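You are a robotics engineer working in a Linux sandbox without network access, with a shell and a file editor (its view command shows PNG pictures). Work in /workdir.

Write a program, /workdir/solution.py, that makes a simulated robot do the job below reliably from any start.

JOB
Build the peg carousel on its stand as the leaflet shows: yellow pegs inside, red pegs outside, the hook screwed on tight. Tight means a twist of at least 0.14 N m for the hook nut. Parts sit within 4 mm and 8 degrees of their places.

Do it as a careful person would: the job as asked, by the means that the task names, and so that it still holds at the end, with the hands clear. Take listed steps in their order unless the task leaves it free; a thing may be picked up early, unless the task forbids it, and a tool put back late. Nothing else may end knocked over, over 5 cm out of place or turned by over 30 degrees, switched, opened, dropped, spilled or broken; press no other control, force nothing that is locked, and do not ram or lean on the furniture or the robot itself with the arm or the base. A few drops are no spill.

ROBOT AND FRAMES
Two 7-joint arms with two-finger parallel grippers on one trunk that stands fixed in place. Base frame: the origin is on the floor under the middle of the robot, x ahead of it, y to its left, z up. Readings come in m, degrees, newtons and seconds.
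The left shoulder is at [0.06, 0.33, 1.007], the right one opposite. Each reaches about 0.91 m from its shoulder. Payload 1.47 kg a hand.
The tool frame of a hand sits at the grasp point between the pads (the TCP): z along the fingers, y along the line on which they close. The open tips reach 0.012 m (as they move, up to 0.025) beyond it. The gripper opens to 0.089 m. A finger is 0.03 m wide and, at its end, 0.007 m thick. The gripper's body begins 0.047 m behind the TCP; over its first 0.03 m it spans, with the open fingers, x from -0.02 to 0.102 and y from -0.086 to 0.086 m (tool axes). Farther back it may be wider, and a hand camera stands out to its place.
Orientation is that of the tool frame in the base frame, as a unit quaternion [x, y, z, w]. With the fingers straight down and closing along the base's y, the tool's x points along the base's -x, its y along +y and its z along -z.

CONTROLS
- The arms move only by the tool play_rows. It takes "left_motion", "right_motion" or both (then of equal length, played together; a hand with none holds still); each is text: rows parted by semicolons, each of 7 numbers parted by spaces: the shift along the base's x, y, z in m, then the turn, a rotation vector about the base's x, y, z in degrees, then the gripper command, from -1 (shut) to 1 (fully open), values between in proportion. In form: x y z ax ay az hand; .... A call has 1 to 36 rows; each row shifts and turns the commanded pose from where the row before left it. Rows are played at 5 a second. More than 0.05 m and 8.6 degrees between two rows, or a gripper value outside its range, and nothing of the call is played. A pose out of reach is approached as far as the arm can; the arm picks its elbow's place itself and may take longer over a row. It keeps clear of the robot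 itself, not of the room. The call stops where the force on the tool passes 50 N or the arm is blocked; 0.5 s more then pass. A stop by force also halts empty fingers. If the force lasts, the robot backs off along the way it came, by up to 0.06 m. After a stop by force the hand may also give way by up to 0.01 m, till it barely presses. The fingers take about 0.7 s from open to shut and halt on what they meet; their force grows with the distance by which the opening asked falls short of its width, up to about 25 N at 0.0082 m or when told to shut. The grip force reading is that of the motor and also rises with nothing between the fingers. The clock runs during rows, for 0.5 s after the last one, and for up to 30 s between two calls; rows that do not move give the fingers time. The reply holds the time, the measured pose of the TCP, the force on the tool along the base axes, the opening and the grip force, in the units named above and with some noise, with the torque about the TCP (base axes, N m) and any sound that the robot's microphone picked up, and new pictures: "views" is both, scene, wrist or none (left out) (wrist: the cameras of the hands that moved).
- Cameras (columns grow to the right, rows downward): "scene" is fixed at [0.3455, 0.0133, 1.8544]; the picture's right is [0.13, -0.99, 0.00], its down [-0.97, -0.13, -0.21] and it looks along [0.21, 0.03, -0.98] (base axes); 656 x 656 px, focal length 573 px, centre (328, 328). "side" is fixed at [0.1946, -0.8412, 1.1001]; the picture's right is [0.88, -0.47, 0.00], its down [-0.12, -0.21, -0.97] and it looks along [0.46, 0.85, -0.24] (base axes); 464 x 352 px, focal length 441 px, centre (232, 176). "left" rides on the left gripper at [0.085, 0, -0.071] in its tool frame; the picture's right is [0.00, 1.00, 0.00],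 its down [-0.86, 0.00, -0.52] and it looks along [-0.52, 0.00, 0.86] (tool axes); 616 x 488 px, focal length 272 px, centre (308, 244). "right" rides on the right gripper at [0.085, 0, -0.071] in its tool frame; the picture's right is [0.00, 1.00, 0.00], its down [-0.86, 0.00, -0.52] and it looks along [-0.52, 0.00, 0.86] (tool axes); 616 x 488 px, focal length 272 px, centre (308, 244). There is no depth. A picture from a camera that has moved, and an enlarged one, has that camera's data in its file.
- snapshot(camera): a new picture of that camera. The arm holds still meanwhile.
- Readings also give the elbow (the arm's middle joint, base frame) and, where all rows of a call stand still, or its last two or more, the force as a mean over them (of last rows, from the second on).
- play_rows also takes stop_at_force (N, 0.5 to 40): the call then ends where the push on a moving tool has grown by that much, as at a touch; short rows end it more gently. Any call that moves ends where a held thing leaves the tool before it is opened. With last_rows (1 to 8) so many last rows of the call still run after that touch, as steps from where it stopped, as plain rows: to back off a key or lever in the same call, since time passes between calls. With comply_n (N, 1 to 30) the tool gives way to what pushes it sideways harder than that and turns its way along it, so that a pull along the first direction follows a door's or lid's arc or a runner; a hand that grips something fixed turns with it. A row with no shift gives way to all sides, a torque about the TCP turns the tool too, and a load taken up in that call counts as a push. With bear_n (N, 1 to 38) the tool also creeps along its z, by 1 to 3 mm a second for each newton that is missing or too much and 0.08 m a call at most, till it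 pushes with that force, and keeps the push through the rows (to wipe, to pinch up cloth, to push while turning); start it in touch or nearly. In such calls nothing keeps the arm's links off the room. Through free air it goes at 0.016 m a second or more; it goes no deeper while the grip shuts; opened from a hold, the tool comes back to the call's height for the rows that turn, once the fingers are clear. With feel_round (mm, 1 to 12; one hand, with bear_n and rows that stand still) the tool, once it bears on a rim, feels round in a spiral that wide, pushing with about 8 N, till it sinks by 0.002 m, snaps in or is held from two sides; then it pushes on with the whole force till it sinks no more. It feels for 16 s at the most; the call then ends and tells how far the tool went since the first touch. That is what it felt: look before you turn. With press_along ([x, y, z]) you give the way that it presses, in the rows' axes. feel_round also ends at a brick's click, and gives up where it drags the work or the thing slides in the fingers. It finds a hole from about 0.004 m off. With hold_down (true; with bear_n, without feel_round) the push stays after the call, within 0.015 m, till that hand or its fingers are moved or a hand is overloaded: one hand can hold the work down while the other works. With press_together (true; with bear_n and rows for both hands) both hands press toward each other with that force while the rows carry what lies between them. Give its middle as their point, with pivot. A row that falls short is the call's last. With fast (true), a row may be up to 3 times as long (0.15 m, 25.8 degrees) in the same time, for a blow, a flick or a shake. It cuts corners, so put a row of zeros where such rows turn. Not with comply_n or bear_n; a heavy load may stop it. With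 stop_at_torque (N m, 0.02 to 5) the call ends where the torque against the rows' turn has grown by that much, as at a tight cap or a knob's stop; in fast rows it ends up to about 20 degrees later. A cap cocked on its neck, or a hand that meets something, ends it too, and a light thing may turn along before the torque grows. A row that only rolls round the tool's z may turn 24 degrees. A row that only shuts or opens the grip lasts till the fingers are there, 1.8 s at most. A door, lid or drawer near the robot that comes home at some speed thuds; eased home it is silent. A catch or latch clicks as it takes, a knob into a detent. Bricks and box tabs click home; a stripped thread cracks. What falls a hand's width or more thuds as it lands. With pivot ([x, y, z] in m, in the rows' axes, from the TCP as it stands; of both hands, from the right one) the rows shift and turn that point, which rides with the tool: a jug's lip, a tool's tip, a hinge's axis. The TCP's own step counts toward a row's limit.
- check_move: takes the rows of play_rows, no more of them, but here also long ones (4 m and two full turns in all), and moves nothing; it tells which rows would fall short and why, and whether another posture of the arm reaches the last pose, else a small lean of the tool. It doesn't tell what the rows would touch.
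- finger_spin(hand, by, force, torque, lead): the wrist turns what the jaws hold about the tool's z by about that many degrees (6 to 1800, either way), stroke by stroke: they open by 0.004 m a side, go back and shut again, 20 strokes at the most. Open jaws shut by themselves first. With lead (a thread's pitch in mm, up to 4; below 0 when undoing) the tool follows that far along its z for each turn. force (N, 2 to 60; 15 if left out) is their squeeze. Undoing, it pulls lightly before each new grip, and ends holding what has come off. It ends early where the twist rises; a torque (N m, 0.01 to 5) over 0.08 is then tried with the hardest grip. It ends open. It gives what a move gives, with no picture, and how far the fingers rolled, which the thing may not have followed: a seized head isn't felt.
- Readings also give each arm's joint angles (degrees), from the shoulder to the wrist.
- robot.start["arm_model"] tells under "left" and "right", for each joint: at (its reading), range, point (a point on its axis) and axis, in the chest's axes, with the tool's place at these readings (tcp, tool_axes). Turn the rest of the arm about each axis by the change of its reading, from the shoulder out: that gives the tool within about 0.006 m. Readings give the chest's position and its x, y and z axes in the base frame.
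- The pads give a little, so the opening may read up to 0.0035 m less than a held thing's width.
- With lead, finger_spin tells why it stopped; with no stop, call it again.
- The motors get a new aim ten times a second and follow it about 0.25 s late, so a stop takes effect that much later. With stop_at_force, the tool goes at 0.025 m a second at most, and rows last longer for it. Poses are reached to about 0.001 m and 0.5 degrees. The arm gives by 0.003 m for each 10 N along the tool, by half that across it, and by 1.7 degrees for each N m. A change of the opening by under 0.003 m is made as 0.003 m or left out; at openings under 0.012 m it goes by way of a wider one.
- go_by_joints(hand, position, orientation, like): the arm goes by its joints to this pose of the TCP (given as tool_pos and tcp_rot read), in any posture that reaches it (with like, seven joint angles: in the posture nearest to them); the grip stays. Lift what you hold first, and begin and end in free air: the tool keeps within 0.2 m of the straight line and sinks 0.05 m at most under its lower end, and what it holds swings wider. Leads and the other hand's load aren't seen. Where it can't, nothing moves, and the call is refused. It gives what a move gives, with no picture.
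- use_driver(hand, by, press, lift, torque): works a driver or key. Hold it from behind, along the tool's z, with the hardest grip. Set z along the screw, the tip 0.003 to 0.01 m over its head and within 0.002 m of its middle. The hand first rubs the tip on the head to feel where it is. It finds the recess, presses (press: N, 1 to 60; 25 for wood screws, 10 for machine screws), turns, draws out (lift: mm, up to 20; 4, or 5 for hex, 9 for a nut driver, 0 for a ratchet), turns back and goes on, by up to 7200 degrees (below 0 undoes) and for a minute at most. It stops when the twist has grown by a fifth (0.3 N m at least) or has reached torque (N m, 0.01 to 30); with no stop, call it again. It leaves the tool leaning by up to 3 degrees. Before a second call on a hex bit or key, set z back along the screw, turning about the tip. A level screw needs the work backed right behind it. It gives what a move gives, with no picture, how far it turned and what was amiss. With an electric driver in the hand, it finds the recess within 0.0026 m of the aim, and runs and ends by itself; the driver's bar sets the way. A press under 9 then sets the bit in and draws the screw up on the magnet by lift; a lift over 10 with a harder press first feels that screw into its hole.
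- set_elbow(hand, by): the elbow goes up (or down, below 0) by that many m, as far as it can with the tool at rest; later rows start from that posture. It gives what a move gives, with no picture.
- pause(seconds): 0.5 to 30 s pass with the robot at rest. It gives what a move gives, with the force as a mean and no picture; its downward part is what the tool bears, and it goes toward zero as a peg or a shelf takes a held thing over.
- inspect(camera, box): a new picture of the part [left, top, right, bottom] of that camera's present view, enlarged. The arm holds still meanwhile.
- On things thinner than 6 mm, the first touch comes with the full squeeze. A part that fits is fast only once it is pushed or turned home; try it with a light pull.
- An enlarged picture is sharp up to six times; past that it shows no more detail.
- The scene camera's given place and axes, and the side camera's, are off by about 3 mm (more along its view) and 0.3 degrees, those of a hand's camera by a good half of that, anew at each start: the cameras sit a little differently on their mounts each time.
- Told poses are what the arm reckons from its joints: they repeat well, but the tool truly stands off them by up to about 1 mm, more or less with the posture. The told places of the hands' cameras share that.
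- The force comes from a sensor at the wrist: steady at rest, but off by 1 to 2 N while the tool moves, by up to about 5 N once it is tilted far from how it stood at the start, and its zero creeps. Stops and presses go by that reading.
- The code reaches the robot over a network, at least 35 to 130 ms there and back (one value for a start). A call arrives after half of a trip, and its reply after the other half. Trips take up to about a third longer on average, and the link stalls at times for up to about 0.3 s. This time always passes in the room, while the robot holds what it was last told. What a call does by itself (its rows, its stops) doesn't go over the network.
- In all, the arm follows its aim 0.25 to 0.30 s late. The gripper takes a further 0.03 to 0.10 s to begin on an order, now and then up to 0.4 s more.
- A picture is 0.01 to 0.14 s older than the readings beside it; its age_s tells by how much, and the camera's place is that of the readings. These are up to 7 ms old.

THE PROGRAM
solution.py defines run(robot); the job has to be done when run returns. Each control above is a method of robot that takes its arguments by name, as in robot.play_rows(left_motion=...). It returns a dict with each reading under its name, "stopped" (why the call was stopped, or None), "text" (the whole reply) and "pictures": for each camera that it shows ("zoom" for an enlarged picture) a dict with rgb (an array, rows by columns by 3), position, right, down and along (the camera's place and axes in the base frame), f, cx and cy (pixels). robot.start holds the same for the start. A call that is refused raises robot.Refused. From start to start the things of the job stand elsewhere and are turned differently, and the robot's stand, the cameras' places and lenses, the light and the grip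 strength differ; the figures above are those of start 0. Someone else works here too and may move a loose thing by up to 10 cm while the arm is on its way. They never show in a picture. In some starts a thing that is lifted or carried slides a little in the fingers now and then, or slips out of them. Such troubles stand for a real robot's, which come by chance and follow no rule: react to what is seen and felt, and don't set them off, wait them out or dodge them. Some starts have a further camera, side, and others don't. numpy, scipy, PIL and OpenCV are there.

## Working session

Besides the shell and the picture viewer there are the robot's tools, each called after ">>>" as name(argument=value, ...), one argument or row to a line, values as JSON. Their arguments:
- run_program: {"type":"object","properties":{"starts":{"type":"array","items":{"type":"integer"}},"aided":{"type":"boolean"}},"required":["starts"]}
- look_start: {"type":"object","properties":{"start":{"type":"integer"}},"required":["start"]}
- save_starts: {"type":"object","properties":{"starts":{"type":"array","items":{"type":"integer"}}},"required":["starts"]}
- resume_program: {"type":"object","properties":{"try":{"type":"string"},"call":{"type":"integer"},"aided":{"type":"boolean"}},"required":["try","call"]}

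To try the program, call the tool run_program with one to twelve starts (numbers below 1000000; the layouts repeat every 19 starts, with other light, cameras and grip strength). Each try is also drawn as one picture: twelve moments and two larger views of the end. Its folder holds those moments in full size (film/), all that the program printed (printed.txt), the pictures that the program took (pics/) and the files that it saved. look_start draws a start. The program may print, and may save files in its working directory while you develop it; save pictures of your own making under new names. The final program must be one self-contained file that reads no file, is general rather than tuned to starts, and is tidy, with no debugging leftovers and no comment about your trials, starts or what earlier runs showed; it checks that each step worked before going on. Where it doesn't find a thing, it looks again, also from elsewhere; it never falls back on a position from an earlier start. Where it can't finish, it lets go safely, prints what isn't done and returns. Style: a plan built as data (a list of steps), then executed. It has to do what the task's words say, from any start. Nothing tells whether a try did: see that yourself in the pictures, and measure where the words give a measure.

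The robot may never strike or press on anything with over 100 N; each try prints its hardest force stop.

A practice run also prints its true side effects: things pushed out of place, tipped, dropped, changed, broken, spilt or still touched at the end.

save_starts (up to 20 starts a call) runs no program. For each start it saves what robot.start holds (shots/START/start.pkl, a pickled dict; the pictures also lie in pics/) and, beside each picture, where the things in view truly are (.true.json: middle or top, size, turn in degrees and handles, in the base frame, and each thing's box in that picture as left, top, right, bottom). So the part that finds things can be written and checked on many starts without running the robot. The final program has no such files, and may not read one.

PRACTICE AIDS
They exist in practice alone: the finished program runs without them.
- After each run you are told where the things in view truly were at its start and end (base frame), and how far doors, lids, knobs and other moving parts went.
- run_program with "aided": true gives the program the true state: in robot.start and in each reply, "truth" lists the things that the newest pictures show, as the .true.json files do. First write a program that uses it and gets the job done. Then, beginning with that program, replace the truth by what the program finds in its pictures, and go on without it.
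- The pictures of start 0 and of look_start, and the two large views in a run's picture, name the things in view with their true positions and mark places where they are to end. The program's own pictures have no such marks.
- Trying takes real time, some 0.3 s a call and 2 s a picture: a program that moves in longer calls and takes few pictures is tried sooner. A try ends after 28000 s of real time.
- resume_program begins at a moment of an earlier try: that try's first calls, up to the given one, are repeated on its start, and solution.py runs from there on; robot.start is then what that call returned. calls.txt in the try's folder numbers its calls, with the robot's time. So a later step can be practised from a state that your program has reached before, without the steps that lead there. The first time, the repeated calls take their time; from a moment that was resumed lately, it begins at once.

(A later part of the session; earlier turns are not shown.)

```bash
cd /workdir && ls -la . src dev && cat src/00_base.py src/10_shapes.py
```

```text
.:
total 64
drwxr-xr-x  8 agent agent  4096 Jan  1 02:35 .
drwxr-xr-x 22 root  root   4096 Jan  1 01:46 ..
drwxr-xr-x  2 agent agent  4096 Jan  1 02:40 dev
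drwxr-xr-x  2 agent agent  4096 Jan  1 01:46 pics
drwxr-xr-x  7 agent agent  4096 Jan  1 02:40 runs
drwxr-xr-x 21 agent agent  4096 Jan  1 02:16 shots
-rw-r--r--  1 agent agent 30365 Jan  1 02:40 solution.py
drwxr-xr-x  2 agent agent  4096 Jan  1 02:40 src
drwxr-xr-x  3 agent agent  4096 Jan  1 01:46 start0

dev:
total 4584
drwxr-xr-x 2 agent agent    4096 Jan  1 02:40 .
drwxr-xr-x 8 agent agent    4096 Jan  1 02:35 ..
-rw-r--r-- 1 agent agent     857 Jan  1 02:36 common.py
-rw-r--r-- 1 agent agent    3656 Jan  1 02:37 dimfit.py
-rw-r--r-- 1 agent agent    1054 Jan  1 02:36 dims0.py
-rw-r--r-- 1 agent agent    1547 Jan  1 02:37 dims1.py
-rw-r--r-- 1 agent agent    1143 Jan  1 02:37 dims2.py
-rw-r--r-- 1 agent agent    1328 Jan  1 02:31 grid.py
-rw-r--r-- 1 agent agent     900 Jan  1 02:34 hubs.pkl
-rw-r--r-- 1 agent agent     733 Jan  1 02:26 kin0.py
-rw-r--r-- 1 agent agent 2039832 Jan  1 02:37 m0.png
-rw-r--r-- 1 agent agent 2570125 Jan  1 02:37 m1.png
-rw-r--r-- 1 agent agent     670 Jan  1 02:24 mont.py
-rw-r--r-- 1 agent agent    1406 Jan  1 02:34 ortho_all.py
-rw-r--r-- 1 agent agent     787 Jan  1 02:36 p0.pkl
-rw-r--r-- 1 agent agent    1117 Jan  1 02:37 p1.pkl
-rw-r--r-- 1 agent agent     846 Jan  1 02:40 t_kin.py
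-rw-r--r-- 1 agent agent    1587 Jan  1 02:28 x1.py
-rw-r--r-- 1 agent agent    1073 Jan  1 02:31 x2.py
-rw-r--r-- 1 agent agent    1788 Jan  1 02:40 x3.py
-rw-r--r-- 1 agent agent    3482 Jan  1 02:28 xlib.py

src:
total 36
drwxr-xr-x 2 agent agent  4096 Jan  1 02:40 .
drwxr-xr-x 8 agent agent  4096 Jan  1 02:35 ..
-rw-r--r-- 1 agent agent  3142 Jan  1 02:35 00_base.py
-rw-r--r-- 1 agent agent  7973 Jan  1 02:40 10_shapes.py
-rw-r--r-- 1 agent agent 10012 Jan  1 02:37 20_vision.py
-rw-r--r-- 1 agent agent  3967 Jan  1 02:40 30_kinematics.py
"""Builds the peg carousel: six arms into the hub, the hook nut onto its stud, then the pegs.

Every part is found by fitting its shape to the pictures, picked with a grip that also suits its
place (passed from hand to hand where it lies the wrong way round), measured again in the fingers,
set in by touch and looked at afterwards. Lengths are in metres, the parts' drawings in millimetres.
"""
import itertools
from dataclasses import dataclass, field
from functools import cached_property, lru_cache

import cv2
import numpy as np
from scipy.spatial import ConvexHull, cKDTree
from scipy.spatial.transform import Rotation

MM = 0.001
UP = np.array([0.0, 0.0, 1.0])
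HANDS = ("left", "right")
OTHER = {"left": "right", "right": "left"}


class Setback(Exception):
    """A step did not work; it can be tried again after a new look."""


# ---------------------------------------------------------------- poses (4 x 4 matrices)

def unit(v):
    return np.asarray(v, float) / np.linalg.norm(v)


def pose(rotation=None, position=(0, 0, 0)):
    T = np.eye(4)
    T[:3, 3] = position
    if rotation is not None:
        T[:3, :3] = rotation
    return T


def inverse(T):
    return pose(T[:3, :3].T, -T[:3, :3].T @ T[:3, 3])


def carry(T, points):
    return np.asarray(points, float) @ T[:3, :3].T + T[:3, 3]


def spin(vector):
    """The rotation matrix of a rotation vector in radians."""
    return cv2.Rodrigues(np.asarray(vector, float))[0]


def turn(yaw=0.0, pitch=0.0, roll=0.0):
    """Turns about z, then the new y, then the new x, in degrees."""
    a, b, c = np.radians([yaw, pitch, roll])
    return spin([0, 0, a]) @ spin([0, b, 0]) @ spin([c, 0, 0])


def turn_between(A, B):
    """The rotation vector, in base axes, that takes orientation A to B."""
    return Rotation.from_matrix(B[:3, :3] @ A[:3, :3].T).as_rotvec()


def degrees_between(A, B):
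    return np.degrees(np.linalg.norm(turn_between(A, B)))


def shifted(T, by):
    return pose(T[:3, :3], T[:3, 3] + by)


def raised(T, by):
    return shifted(T, UP * by)


def nudged(T, twist):
    """T shifted and turned about its own origin, both in base axes."""
    return pose(spin(twist[3:]) @ T[:3, :3], T[:3, 3] + twist[:3])


def twist_between(A, B):
    return np.r_[B[:3, 3] - A[:3, 3], turn_between(A, B)]


def blend(A, B, share):
    return nudged(A, share * twist_between(A, B))


def cross_matrix(v):
    return np.array([[0, -v[2], v[1]], [v[2], 0, -v[0]], [-v[1], v[0], 0]])


def twist_map(frame, point):
    """Takes a twist of a frame, in its own axes, to the twist in base axes of a point riding on it."""
    R = frame[:3, :3]
    return np.block([[R, -cross_matrix(point - frame[:3, 3]) @ R], [np.zeros((3, 3)), R]])


def stiffness(shift, degrees):
    """The inverse covariance of a pose that is known to within these amounts."""
    spread = np.r_[np.broadcast_to(shift, 3), np.radians(np.broadcast_to(degrees, 3))]
    return np.diag(spread ** -2.0)


def heading(v):
    return np.degrees(np.arctan2(v[1], v[0]))


def lean(v):
    """Degrees between a unit vector and straight up."""
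    return np.degrees(np.arccos(np.clip(v[2], -1, 1)))


# ---------------------------------------------------------------- shapes

class Shape:
    """A union of convex pieces, each given by the points (in mm) that span it."""

    def __init__(self, pieces, spacing=2.0):
        self.hulls = [ConvexHull(np.asarray(points, float) * MM) for points in pieces]
        self.spacing = spacing * MM
        planes = [np.unique(hull.equations.round(7), axis=0) for hull in self.hulls]
        self.first = np.cumsum([0] + [len(p) for p in planes[:-1]])
        self.planes = np.vstack(planes).astype(np.float32)
        self.corners = np.vstack([hull.points[hull.vertices] for hull in self.hulls])
        self.middle = (self.corners.min(0) + self.corners.max(0)) / 2
        self.radius = np.linalg.norm(self.corners - self.middle, axis=1).max()

    def distance(self, points):
        """How far each point is outside at the least; negative inside."""
        heights = self.planes[:, :3] @ points.T.astype(np.float32) + self.planes[:, 3:]
        return np.maximum.reduceat(heights, self.first).min(0)

    def first_hit(self, eye, points):
        """Where the ray from the eye through each point (at 1) enters the shape; inf if it misses."""
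        rays = points - eye
        hit = np.full(len(points), np.inf)
        miss = np.linalg.norm(np.cross(rays, self.middle - eye), axis=1)
        near = np.flatnonzero(miss < self.radius * np.linalg.norm(rays, axis=1))
        if len(near):
            slope = self.planes[:, :3] @ rays[near].T.astype(np.float32)
            slope[slope == 0] = 1e-12
            at = -(self.planes[:, :3] @ eye.astype(np.float32) + self.planes[:, 3])[:, None] / slope
            enter = np.maximum.reduceat(np.where(slope < 0, at, 0), self.first)
            leave = np.minimum.reduceat(np.where(slope > 0, at, np.inf), self.first)
            hit[near] = np.where(enter < leave, enter, np.inf).min(0)
        return hit

    @cached_property
    def edges(self):
        """Samples along the outer edges: point, direction and the normals of both faces."""
        samples = []
        for hull in self.hulls:
            for face, neighbours in enumerate(hull.neighbors):
                for corner, other in enumerate(neighbours):
                    one, two = hull.equations[face, :3], hull.equations[other, :3]
                    if other < face or one @ two > 0.9999:
                        continue
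                    a, b = hull.points[np.delete(hull.simplices[face], corner)]
                    count = int(np.linalg.norm(b - a) / self.spacing + 0.63)
                    samples += [(a + (b - a) * (k + 0.5) / count, unit(b - a), one, two) for k in range(count)]
        point, along, one, two = np.array(samples).transpose(1, 0, 2)
        free = np.ones(len(point), bool)
        for face, other in ((one, two), (two, one)):
            inward = face * (face * other).sum(1, keepdims=True) - other
            inward /= np.linalg.norm(inward, axis=1, keepdims=True)
            free &= self.distance(point + 0.05 * MM * face + 0.1 * MM * inward) > 0
        return point[free], along[free], one[free], two[free]

    @cached_property
    def cloud(self):
        """Points that cover the surface, about one and a half spacings apart."""
        points = []
        for hull in self.hulls:
            for a, b, c in hull.points[hull.simplices]:
                n = int(max(map(np.linalg.norm, (b - a, c - a, c - b))) / self.spacing) + 1
                i, j = np.triu_indices(n + 1)
                points.append(a + np.outer(i, b - a) / n + np.outer(j - i, c - a) / n)
        points = np.vstack(points)
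        points = points[self.distance(points) > -0.05 * MM]
        outermost = np.argsort(-np.linalg.norm(points - self.middle, axis=1))
        return thinned(points[outermost], 1.5 * self.spacing)


def thinned(points, cell):
    return points[np.unique(np.floor(points / cell + 0.5), axis=0, return_index=True)[1]]


def box(xs, ys, zs):
    return np.array(list(itertools.product(xs, ys, zs)), float)


def circle(radius, sides, start=0.0, end=360.0):
    angles = np.radians(np.linspace(start, end, sides + 1))
    return radius * np.c_[np.cos(angles), np.sin(angles)]


def prism(outline, zs):
    return np.array([(x, y, z) for x, y in outline for z in zs], float)


def lathe(profile, sides=32):
    return np.vstack([prism(circle(radius, sides)[:-1], [z]) for radius, z in profile])


def arm_shape(bar=6.0, high=12.0, back=7.0, inner=54.0, outer=100.0, hole=(7.9, 5.8), frame=(11.5, 9.5),
              tenon=(6.0, 4.5, 20.0), lead=(1.5, 1.5, 3.0)):
    """Origin where the tenon meets the bar; x along the bar, z up."""
    pieces = [box((-back, inner - hole[0]), (-bar, bar), (0, high)),
              box((inner + hole[0], outer - hole[0]), (-bar, bar), (0, high)),
              np.vstack([box((-tenon[0], tenon[0]), (-tenon[1], tenon[1]), (lead[2] - tenon[2], 1)),
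                         box((lead[0] - tenon[0], tenon[0] - lead[0]), (lead[1] - tenon[1], tenon[1] - lead[1]), [-tenon[2]])])]
    corner = np.array(frame) - 2 + circle(2, 2, 0, 90)
    rim = np.vstack([corner * sign for sign in itertools.product((1, -1), repeat=2)])
    for middle, axis, sign in itertools.product((inner, outer), (0, 1), (1, -1)):
        wall = rim.copy()
        wall[:, axis] = sign * np.maximum(rim[:, axis], hole[axis])
        pieces.append(prism(wall + (middle, 0), (0, high)))
    return Shape(pieces)


def peg_shape(head=(10.0, 8.0, 11.0), radius=2.0, half=4.5, top=7.35, waist=(5.0, 30.0), toe=(5.0, 44.0),
              tip=(3.4, 50.0)):
    """Origin under the head's middle; x along the head's long side, z up."""
    ball = np.array([turn(a, b)[:, 0] for a in range(0, 360, 30) for b in range(-90, 91, 30)]) * radius
    core = box((radius - head[0], head[0] - radius), (radius - head[1], head[1] - radius), (radius, head[2] - radius))
    sections = [box((-w, w), (-half, half), [-z]) for w, z in ((top, -1), waist, toe, tip)]
    return Shape([(core[:, None] + ball).reshape(-1, 3), np.vstack(sections[:2]), np.vstack(sections[1:])], 1.5)


def hook_shape(disc=(27.0, 12.0), boss=(11.0, 22.0), wire=3.5, stem=34.5, ring=(0.0, 56.5, 19.0), span=(-60.0, 190.5), bevel=1.2):
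    """Origin under the disc's middle; z along the stem, x toward the ring's closed side."""
    arc = circle(ring[2], 12, *span) + ring[:2]
    path = np.vstack([(0, boss[1] - 1), (0, stem), arc])
    steps = np.diff(path, axis=0)
    steps /= np.linalg.norm(steps, axis=1, keepdims=True)
    ways = np.vstack([steps[:1], steps[1:] + steps[:-1], steps[-1:]])
    hoops = [[(x - u * way[1], v, z + u * way[0]) for u, v in circle(wire, 12)[:-1]]
             for (x, z), way in zip(path, map(unit, ways))]
    return Shape([lathe([(disc[0] - bevel, 0), (disc[0], bevel), (disc[0], disc[1] - bevel), (disc[0] - bevel, disc[1])]),
                  lathe([(boss[0], disc[1] - 1), (boss[0], boss[1] - 1), (boss[0] - 1, boss[1])], 16),
                  *[a + b for a, b in zip(hoops, hoops[1:])]], 2.0)


def hub_shape(radius=34.0, at=22.0, slot=(6.4, 4.9), boss=(8.0, 12.0), stud=(4.0, 23.0), deep=71.0):
    """Origin in the middle of the top face; x toward a slot. Its edges are the rims of that face."""
    shape = Shape([lathe([(radius, -35), (radius, 0)], 48), lathe([(boss[0], -1), boss], 16),
                   lathe([(stud[0], 0), stud], 12), lathe([(26, -deep), (26, -30)], 16),
                   lathe([(44, -deep), (44, 9 - deep)], 24)])
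    samples = [(radius * turn(a)[:, 0], turn(a)[:, 1], UP, turn(a)[:, 0]) for a in range(0, 360, 5)]
    for place, side, share in itertools.product(range(0, 360, 60), range(4), np.linspace(-0.75, 0.75, 6)):
        out, along = turn(place + 90 * side).T[:2]
        point = at * turn(place)[:, 0] + slot[side % 2] * out + share * slot[1 - side % 2] * along
        samples.append((point, along, UP, -out))
    point, *directions = np.array(samples).transpose(1, 0, 2)
    shape.edges = (point * MM, *directions)
    return shape
```

```bash
cd /workdir && cat src/20_vision.py src/30_kinematics.py
```

```text
# ---------------------------------------------------------------- pictures

def ramp(value, low, high):
    return np.clip((value - low) / (high - low), 0, 1)


def sample(image, pixels):
    """The image's values at pixel places given as a grid (..., ..., 2)."""
    return cv2.remap(image, (pixels - 0.5).astype(np.float32), None, cv2.INTER_LINEAR, borderMode=cv2.BORDER_REPLICATE)


@dataclass
class Mount:
    """How a camera truly sits, relative to its told pose, and how far a view may still be off."""
    offset: np.ndarray
    doubt: float


class View:
    """One picture with its camera; blockers are the robot's own bodies as (shape, pose)."""

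    def __init__(self, picture, mount, blockers=()):
        self.mount, self.blockers = mount, blockers
        axes = np.column_stack([picture["right"], picture["down"], picture["along"]])
        self.told = pose(Rotation.from_matrix(axes).as_matrix(), picture["position"])
        self.f, self.centre = picture["f"], np.array([picture["cx"], picture["cy"]])
        self.rgb = cv2.GaussianBlur(picture["rgb"].astype(np.float32), (0, 0), 0.7)
        self.size = np.array(self.rgb.shape[1::-1])
        self.maps = {}

    @property
    def pose(self):
        return self.told @ self.mount.offset

    @property
    def eye(self):
        return self.pose[:3, 3]

    def project(self, points):
        local = carry(inverse(self.pose), points)
        depth = np.maximum(local[..., 2], 1e-3)
        return self.centre + self.f * local[..., :2] / depth[..., None], depth

    def rays(self, pixels):
        flat = (pixels - self.centre) / self.f
        return np.concatenate([flat, np.ones_like(flat[..., :1])], -1) @ self.pose[:3, :3].T

    def at_height(self, pixels, z):
        rays = self.rays(pixels)
        return self.eye + rays * (z - self.eye[2]) / np.minimum(rays[..., 2:], -1e-6)

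    def shows(self, points, others=(), border=3):
        """Which points lie in the picture, hidden neither by the robot nor by the other bodies."""
        pixels, depth = self.project(points)
        seen = (depth > 0.03) & (pixels > border).all(1) & (pixels < self.size - border).all(1)
        for shape, T in (*self.blockers, *others):
            if seen.any():
                back = inverse(T)
                seen[seen] = shape.first_hit(carry(back, self.eye), carry(back, points[seen])) > 0.997
        return seen

    def colour(self, name):
        """A map from 0 to 1 of how much each pixel has the named colour."""
        if name not in self.maps:
            red, green, blue = np.moveaxis(np.log(self.rgb + 10), -1, 0)
            warm, cool = red - green, blue - green
            if name == "blue":
                value = ramp(cool - warm, -0.08, 0.10)
            elif name == "red":
                value = ramp(warm + 0.8 * cool, 0.22, 0.45)
            elif name == "yellow":
                value = ramp(-cool - 1.3 * warm, 0.35, 0.65)
            elif name == "wood":
                value = ramp(warm - cool, 0.42, 0.56) * ramp(warm + 0.8 * cool, 0.3, 0.15) * (1 - self.colour("yellow"))
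            elif name == "mat":
                value = ramp(abs(warm - 0.03), 0.16, 0.10) * ramp(abs(cool + 0.21), 0.16, 0.09)
            elif name == "white":
                mat = blue[self.colour("mat") > 0.8]
                level = np.percentile(mat if mat.size > 2000 else blue, 40)
                value = ramp(blue - level, 0.3, 0.6) * ramp(cool, -0.32, -0.22) * ramp(cool - warm, 0.03, -0.03)
                value *= ramp(warm, 0.3, 0.2)
            else:
                value = ramp(blue - np.percentile(blue, 97), -1.0, 0.0)
            self.maps[name] = value.astype(np.float32)
        return self.maps[name]


# ---------------------------------------------------------------- fitting a shape to pictures

@dataclass
class Sighting:
    """A thing's pose as one view has it: information matrix and the share of its outline that matches."""
    view: View
    pose: np.ndarray
    information: np.ndarray = field(default_factory=lambda: np.zeros((6, 6)))
    matched: int = 0
    expected: int = 0


def visible_edges(shape, T, view, others, stride):
    """The edge samples in sight: their points, outward picture normals and which are on the outline."""
    point, along, one, two = (a[::stride] for a in shape.edges)
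    eye = carry(inverse(T), view.eye)
    sight = eye - point
    sight /= np.linalg.norm(sight, axis=1, keepdims=True)
    facing = np.array([(one * sight).sum(1), (two * sight).sum(1)])
    rim = facing.prod(0) < 0
    keep = (rim | (facing.min(0) > 0.2) & ((one * two).sum(1) < 0.5)) & (abs((along * sight).sum(1)) < 0.97)
    point, along, one, two, sight, rim = (a[keep] for a in (point, along, one, two, sight, rim))
    out = np.cross(along, sight)
    out *= np.sign((out * (two + one * rim[:, None])).sum(1, keepdims=True) + 1e-9)
    out /= np.linalg.norm(out, axis=1, keepdims=True)
    beside = shape.first_hit(eye, point + 0.1 * MM * (one + two))
    outline = np.isinf(shape.first_hit(eye, point + 1.0 * MM * out)) & np.isinf(beside) & rim
    world = carry(T, point)
    keep = beside > 0.999
    keep[keep] = view.shows(world[keep], others)
    pixels = view.project(world[keep])[0]
    tangent = view.project(carry(T, point + MM * along)[keep])[0] - pixels
    normal = tangent[:, ::-1] * (1, -1) / np.linalg.norm(tangent, axis=1, keepdims=True)
    normal *= np.sign(((view.project(carry(T, point + MM * out)[keep])[0] - pixels) * normal).sum(1, keepdims=True))
    return world[keep], normal, outline[keep]


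def nearest_peak(strength, offsets, width, least):
    """Per row, the offset of the peak that is strongest once weighted toward zero; NaN for none."""
    middle = strength[:, 1:-1]
    peaks = (middle >= strength[:, :-2]) & (middle > strength[:, 2:]) & (middle > least)
    worth = np.where(peaks, middle * np.exp(-0.5 * (offsets[1:-1] / width) ** 2), -1)
    rows, best = np.arange(len(strength)), worth.argmax(1) + 1
    before, top, after = (strength[rows, best + k] for k in (-1, 0, 1))
    between = 0.5 * (before - after) / np.minimum(before - 2 * top + after, -1e-9)
    return np.where(peaks.any(1), offsets[best] + between * (offsets[1] - offsets[0]), np.nan)


def edge_offsets(view, colour, pixels, normal, reach):
    """Pixels from each sample to the picture's edge: where a colour ends or, with no colour, any edge."""
    offsets = np.linspace(-reach, reach, 2 * int(np.clip(1.5 * reach, 6, 24)) + 1)
    gap = max(1.0, offsets[1] - offsets[0]) * (1.2 if colour else 0.7)
    places = pixels[:, None] + offsets[:, None] * normal[:, None]
    image = view.colour(colour) if colour else view.rgb
    step = sample(image, places - gap * normal[:, None]) - sample(image, places + gap * normal[:, None])
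    if colour:
        return nearest_peak(step, offsets, 0.7 * reach, 0.25)
    return nearest_peak(np.linalg.norm(step, axis=2), offsets, 0.6 * reach, 7.0)


def measure(shape, colour, sighting, others, reach, stride=1):
    """Updates a sighting's information from the edges within reach (m); returns the pull on its pose.

    With no reach the final, fine search is made, which takes the creases too.
    """
    view, T = sighting.view, sighting.pose
    world, normal, outline = visible_edges(shape, T, view, others, stride)
    sighting.information, sighting.matched, sighting.expected = np.zeros((6, 6)), 0, 0
    if len(world) < 8:
        return np.zeros(6)
    pixels, depth = view.project(world)
    scale = view.f / np.median(depth)
    if colour == "light":
        outline[:] = True
    span = max(3.0, (reach or 0.6 * MM) * scale)
    offset = edge_offsets(view, colour if reach else None, pixels, normal, span)
    if reach:
        offset[~outline] = np.nan
    close = abs(offset) < max(1.2, 0.35 * MM * scale)
    if not reach:
        close &= sample(view.colour(colour), (pixels - 0.7 * span * normal)[None])[0] > 0.4
    sighting.matched, sighting.expected = int((close & outline).sum()), int(outline.sum())
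    found = np.isfinite(offset)
    if found.sum() < 8:
        return np.zeros(6)
    offset, world, normal, pixels, depth = (a[found] for a in (offset, world, normal, pixels, depth))
    pull = np.c_[normal * view.f, -((pixels - view.centre) * normal).sum(1)] / depth[:, None] @ view.pose[:3, :3].T
    slope = np.c_[pull, np.cross(world - T[:3, 3], pull)]
    noise = np.hypot(1.5, 0.3 * MM * scale)
    weight = stride / noise ** 2 / (1 + (offset / (0.3 * span)) ** 2) ** 2
    sighting.information = slope.T @ (slope * weight[:, None])
    return slope.T @ (weight * offset)


@dataclass
class Fit:
    pose: np.ndarray
    sightings: list

    @property
    def expected(self):
        return sum(s.expected for s in self.sightings)

    @property
    def score(self):
        """The share of the outline in sight that the pictures bear out."""
        return sum(s.matched for s in self.sightings) / (self.expected + 5)


def fit(shape, colour, T, views, others=(), reaches=(4, 3, 2, 1, 0, 0, 0), prior=None, stride=1):
    """Refines pose T on the views; each view may be off by its mount's doubt. Reaches are in mm."""
    first, prior = T, stiffness(0.02, 30) if prior is None else prior
    sightings = [Sighting(view, T) for view in views]
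    for reach in reaches:
        damping = stiffness(0.01, 12)
        total, pull, ties = prior + damping, prior @ twist_between(T, first), []
        for s in sightings:
            own = measure(shape, colour, s, others, reach * MM, stride) + s.information @ twist_between(T, s.pose)
            tie = stiffness(s.view.mount.doubt, 200 * s.view.mount.doubt)
            give = np.linalg.inv(s.information + tie)
            total = total + tie - tie @ give @ tie
            pull = pull + tie @ give @ own
            ties.append((give @ own, give @ tie))
        step = np.linalg.solve(total, pull)
        for s, (own, follow) in zip(sightings, ties):
            s.pose = nudged(T, own + follow @ step)
        T = nudged(T, step)
    return Fit(T, sightings)


# ---------------------------------------------------------------- the robot's arms

def about(axis, angle, vector):
    """Vectors turned about axes that are square to them; all three may be arrays."""
    return vector * np.cos(angle)[..., None] + np.cross(axis, vector) * np.sin(angle)[..., None]


def dot(a, b):
    return (a * b).sum(-1)


def units(v):
    return v / np.maximum(np.linalg.norm(v, axis=-1, keepdims=True), 1e-9)


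class Chain:
    """One arm's kinematics, with its joint axes as they lie when all readings are zero."""

    SWIVELS = np.radians([15, 0, 30, 45, -15, 60])

    def __init__(self, model, chest):
        self.points, self.axes = np.array(model["point"]), units(np.array(model["axis"]))
        links = self.links(-np.array(model["at"]))
        self.tool = chest @ links[-1] @ pose(np.array(model["tool_axes"]).T, model["tcp"])
        self.points = np.array([carry(chest @ T, p) for T, p in zip(links, self.points)])
        self.axes = np.array([(chest @ T)[:3, :3] @ a for T, a in zip(links, self.axes)])
        self.sense = np.sign(self.axes.sum(1))
        self.shoulder, self.elbow, self.wrist = self.points[[0, 3, 4]]
        self.range = np.array(model["range"])

    def links(self, joints):
        """How each link is moved away from where it lies with all readings zero."""
        T, moves = np.eye(4), []
        for point, axis, angle in zip(self.points, self.axes, np.radians(joints)):
            R = spin(axis * angle)
            T = T @ pose(R, point - R @ point)
            moves.append(T)
        return moves

    def forward(self, joints):
        return self.links(joints)[-1] @ self.tool

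    def solve(self, tools, bend=42.0):
        """Elbow-up joint angles for tool poses (n, 4, 4), and how awkward each is (inf: out of reach)."""
        upper, fore, hand = self.elbow - self.shoulder, self.wrist - self.elbow, self.tool[:3, 3] - self.wrist
        a, b = np.linalg.norm(upper), np.linalg.norm(fore)
        slant_a, slant_b = np.arctan2(upper[0], upper[2]), np.arctan2(fore[0], fore[2])
        z, tcp = tools[:, None, :3, 2], tools[:, None, :3, 3]
        swivel = -np.sign(self.shoulder[1]) * self.SWIVELS * np.ones((len(tools), 1))
        y5 = units(np.cross(tcp - hand[2] * z - self.shoulder, z)) * np.ones((len(self.SWIVELS), 1))
        for _ in range(12):
            before = y5
            line = tcp - hand[0] * np.cross(y5, z) - hand[2] * z - self.shoulder
            fold = np.arccos(np.clip((dot(line, line) - a * a - b * b) / (2 * a * b), -1, 1))
            line = units(line)
            y3 = about(line, swivel, units(np.cross(UP, line)))
            z3 = about(y3, -slant_a - np.arctan2(b * np.sin(fold), a + b * np.cos(fold)), line)
            q4 = fold + slant_a - slant_b
            z4 = about(y3, q4, z3)
            y5 = units(y5 + 2 * units(np.cross(z4, z)))
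        flip = np.where(np.cross(y3, z3)[..., 2] > 0, -1, 1)
        q1 = np.arctan2(flip * z3[..., 1], flip * z3[..., 0])
        q2 = flip * np.arccos(np.clip(z3[..., 2], -1, 1))
        y2 = np.stack([-np.sin(q1), np.cos(q1), 0 * q1], -1)
        q3, q5, q6, q7 = (np.arctan2(dot(np.cross(u, v), axis), dot(u, v)) for u, v, axis in (
            (y2, y3, z3), (y3, y5, z4), (z4, z, y5), (y5, -tools[:, None, :3, 1], z)))
        joints = np.degrees(np.stack([q1, q2, q3, q4, q5, q6, q7], -1)) * self.sense
        q4, q5, q6, q7 = np.moveaxis(abs(joints[..., 3:]), -1, 0)
        awkward = (abs(self.SWIVELS - self.SWIVELS[0]) + ramp(q4, 60, 35) + ramp(q4, 140, 160) + ramp(q5, 70, 130)
                   + 2 * ramp(q6, 40, 12) + ramp(q6, 120, 160) + 1.5 * ramp(q7, 135, 170))
        within = ((joints > self.range[:, 0] + 12) & (joints < self.range[:, 1] - 12)).all(-1)
        awkward[~within | (q4 < bend) | (q4 > 158) | (joints[..., 5] < 14) | (dot(before, y5) < 0.9998)] = np.inf
        rows, best = np.arange(len(tools)), awkward.argmin(1)
        return joints[rows, best], awkward[rows, best]
```

```bash
cd /workdir && cat dev/common.py dev/xlib.py dev/mont.py dev/ortho_all.py dev/grid.py
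```

```text
import sys,glob,json,pickle,os,time
for _f in sorted(glob.glob('/workdir/src/*.py')): exec(compile(open(_f).read(),_f,'exec'))
sys.path.insert(0,'/workdir/dev')
from mont import montage
np.set_printoptions(precision=4,suppress=True,linewidth=170)
def picture(f):
    j=json.load(open(f[:-4]+'.json'));j['rgb']=cv2.imread(f)[...,::-1].copy();return j
def draw(view,items,sc=1,im=None):
    im=cv2.resize(view.rgb[...,::-1].astype('u1'),None,fx=sc,fy=sc,interpolation=cv2.INTER_CUBIC) if im is None else im
    for shape,T,*rest in items:
        w,n,o=visible_edges(shape,T,view,rest[0] if rest else (),1)
        for p,k in zip(view.project(w)[0],o): cv2.circle(im,tuple(((p*sc-.5)*16).astype(int)),12,(0,255,0) if k else (255,0,255),-1,cv2.LINE_AA,4)
    return im
def ypr(T): return np.round(Rotation.from_matrix(T[:3,:3]).as_euler('ZYX',degrees=True),2)
import numpy as np, pickle, time, os
from scipy.spatial.transform import Rotation as Rot
np.set_printoptions(precision=4,suppress=True,linewidth=160)
def unit(v): v=np.asarray(v,float); return v/np.linalg.norm(v)
def pose(R,p):
    T=np.eye(4);T[:3,:3]=R;T[:3,3]=p;return T
def rv(v): return Rot.from_rotvec(np.asarray(v,float)).as_matrix()
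def Rz(d): return rv([0,0,np.radians(d)])
def Ry(d): return rv([0,np.radians(d),0])
def Rx(d): return rv([np.radians(d),0,0])
def toolR(yaw,pitch=0,roll=0):
    "yaw: heading of tool x (camera side); pitch>0: fingers point toward heading"
    return Rz(yaw)@Ry(-pitch)@Rx(roll)@np.diag([1.,-1,-1])
CAMP=np.array([0.085,0,-0.071]);CAMA=unit([-0.5165,0,0.8563])
class X:
    def __init__(s,robot):
        s.r=robot;s.st=dict(robot.start);s.grip={h:robot.start[h+'_opening']/0.089*2-1 for h in('left','right')};s.log=[];s.t0=time.time()
    def call(s,name,**k):
        t=time.time()
        r=getattr(s.r,name)(**k)
        if 't' in r: s.st.update({a:b for a,b in r.items() if a not in('pictures',)})
        s.log.append((name,k,{a:b for a,b in r.items() if a not in('pictures','truth')},time.time()-t))
        return r
    def T(s,h): return pose(Rot.from_quat(s.st[h+'_tcp_rot']).as_matrix(),s.st[h+'_tool_pos'])
    def rows(s,A,B,g,step=0.045,turn=8):
        d=B[:3,3]-A[:3,3];w=np.degrees(Rot.from_matrix(B[:3,:3]@A[:3,:3].T).as_rotvec())
        n=max(1,int(np.ceil(max(np.linalg.norm(d)/step,np.linalg.norm(w)/turn))))
        return [list(d/n)+list(w/n)+[g]]*n
    def play(s,h,rows,**k):
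        for i in range(0,len(rows),36):
            r=s.call('play_rows',**{h+'_motion':';'.join(' '.join('%.5f'%v for v in x) for x in rows[i:i+36])},**k)
            if r['stopped']: print('STOP',r['stopped']);break
        return r
    def go(s,h,*Ts,opening=None,step=0.045,turn=8,**k):
        if opening is not None: s.grip[h]=float(np.clip(opening/0.089*2-1,-1,1))
        A=s.T(h);rows=[]
        for B in Ts: rows+=s.rows(A,B,s.grip[h],step,turn);A=B
        r=s.play(h,rows,**k)
        C=s.T(h);e=C[:3,3]-A[:3,3]
        print(h,'at',C[:3,3],'err mm',np.round(e*1000,1),'deg %.2f'%np.degrees(Rot.from_matrix(C[:3,:3]@A[:3,:3].T).magnitude()),s.st[h+'_joint angles'],'t',s.st['t'],'real %.0f'%(time.time()-s.t0))
        return r
    def open(s,h,w):
        s.grip[h]=float(np.clip(w/0.089*2-1,-1,1));return s.play(h,[[0]*6+[s.grip[h]]])
    def cam(s,h):
        T=s.T(h);R=T[:3,:3]
        al=R@CAMA;ri=R[:,1]
        return T[:3,3]+R@CAMP,np.array([ri,np.cross(al,ri),al])
    def zoom(s,h,P,size,tag=''):
        if h in('left','right'):
            c,R=s.cam(h);f,cx,cy=271.6,308,244
        else:
            p=s.r.start['pictures'][h];c=p['position'];R=np.array([p['right'],p['down'],p['along']]);f,cx,cy=p['f'],p['cx'],p['cy']
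        q=R@(np.array(P)-c);u=cx+f*q[0]/q[2];v=cy+f*q[1]/q[2];hh=f*size/2/q[2];hw=hh*cx/cy
        box=[int(max(0,u-hw)),int(max(0,v-hh)),int(min(2*cx,u+hw)),int(min(2*cy,v+hh))]
        r=s.call('inspect',camera=h,box=box)
        s.n=getattr(s,'n',0)+1
        print('pic',s.n,tag,h,box)
        s.log.append(('pic',dict(n=s.n,tag=tag,cam=h),dict(s.st,pictures=None,truth=None),0))
        return r['pictures']['zoom']
    def view(s,P,R,dist,off=0):
        "tool pose with rotation R such that the camera sees P at dist, off degrees toward the picture's top"
        d=R@Ry(off)@CAMA
        return pose(R,np.array(P)-d*dist-R@CAMP)
    def save(s): pickle.dump(s.log,open('log.pkl','wb'))
import sys,cv2,numpy as np
def montage(ims,cols):
    h=max(i.shape[0] for i in ims);w=max(i.shape[1] for i in ims)
    rows=(len(ims)+cols-1)//cols
    M=np.zeros((rows*h,cols*w,3),np.uint8)
    for k,i in enumerate(ims):
        M[k//cols*h:k//cols*h+i.shape[0],k%cols*w:k%cols*w+i.shape[1]]=i
    return M
if __name__=='__main__':
    out=sys.argv[1];cols=int(sys.argv[2]);sc=float(sys.argv[3])
    ims=[]
    for f in sys.argv[4:]:
        i=cv2.imread(f);i=cv2.resize(i,None,fx=sc,fy=sc,interpolation=cv2.INTER_CUBIC if sc>1 else cv2.INTER_AREA)
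        cv2.putText(i,f[-28:],(3,12),0,0.4,(0,255,255),1)
        ims.append(i)
    cv2.imwrite(out,montage(ims,cols))
import sys;sys.path.insert(0,'dev')
from grid import *;from mont import montage
# hub position per start: brightest low-saturation round blob via template at z=0.80
out=[];H={}
for s in range(19):
    im,c,R,j=load(f'shots/{s}/pics/000_scene.png')
    x,y=np.meshgrid(np.arange(1.0,0.3,-.001),np.arange(.65,-.65,-.001),indexing='ij')
    def o(z):
        q=(np.dstack([x,y,0*x+z])-c)@R.T
        return cv2.remap(im,(j['cx']-.5+j['f']*q[...,0]/q[...,2]).astype('f4'),(j['cy']-.5+j['f']*q[...,1]/q[...,2]).astype('f4'),cv2.INTER_LINEAR)
    g=o(0.803)[...,0].astype('f4')
    u,v=np.meshgrid(np.arange(-45,46),np.arange(-45,46));r=np.hypot(u,v)
    best=None
    for a in range(0,60,5):
        t=(r<34).astype('f4')
        for k in range(6):
            b=np.radians(a+60*k);t[(abs(u*np.sin(b)+v*np.cos(b)-22)<6.5)&(abs(u*np.cos(b)-v*np.sin(b))<5)]=0
        m=cv2.matchTemplate(g,t,cv2.TM_CCOEFF_NORMED);_,mx,_,l=cv2.minMaxLoc(m)
        if best is None or mx>best[0]: best=(mx,a,l[1]+45,l[0]+45)
    i,k=best[2:];print(s,'%.2f'%best[0],best[1],'%.3f %.3f'%(x[i,k],y[i,k]))
    H[s]=(x[i,k],y[i,k])
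    b=cv2.copyMakeBorder(o(0.755),200,200,200,200,0)[i+200-330:i+200+240,k+200-600:k+200+600]
    b=cv2.resize(b,None,fx=.4,fy=.4,interpolation=cv2.INTER_AREA);cv2.putText(b,str(s),(5,20),0,.7,(0,255,255),2);out.append(b)
cv2.imwrite('dev/m0.png',montage(out,4));pickle.dump(H,open('dev/hubs.pkl','wb'))
import sys,json,pickle,glob,cv2,numpy as np
from scipy.spatial.transform import Rotation as Rot
def load(f):
    j=json.load(open(f[:-4]+'.json'));return cv2.imread(f),np.array(j['position']),np.array([j['right'],j['down'],j['along']]),j
def ortho(f,O,U,V,ur,vr,s,step=10):
    "resample picture on the plane O+uU+vV (mm ranges), s px per mm, with grid"
    im,c,R,j=load(f)
    u,v=np.meshgrid(np.arange(ur[0],ur[1],1/s),np.arange(vr[0],vr[1],1/s))
    P=O+(u[...,None]*U+v[...,None]*V)/1000
    q=(P-c)@R.T
    o=cv2.remap(im,(j['cx']-.5+j['f']*q[...,0]/q[...,2]).astype('f4'),(j['cy']-.5+j['f']*q[...,1]/q[...,2]).astype('f4'),cv2.INTER_CUBIC)
    o=(255*(o/255.)**0.6).astype('u1');g=o.copy()
    for a in range(int(np.ceil(ur[0]/step))*step,ur[1],step):
        x=int(round((a-ur[0])*s));cv2.line(g,(x,0),(x,o.shape[0]),(0,255,0) if a else(0,0,255),1)
    for a in range(int(np.ceil(vr[0]/step))*step,vr[1],step):
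        y=int(round((a-vr[0])*s));cv2.line(g,(0,y),(o.shape[1],y),(0,255,0) if a else(0,0,255),1)
    o=cv2.addWeighted(o,.7,g,.3,0)
    for a in range(int(np.ceil(ur[0]/step/2))*step*2,ur[1],2*step): cv2.putText(o,str(a),(int((a-ur[0])*s)+1,10),0,.35,(255,0,0),1)
    for a in range(int(np.ceil(vr[0]/step/2))*step*2,vr[1],2*step): cv2.putText(o,str(a),(0,int((a-vr[0])*s)-1),0,.35,(255,0,0),1)
    return o
```

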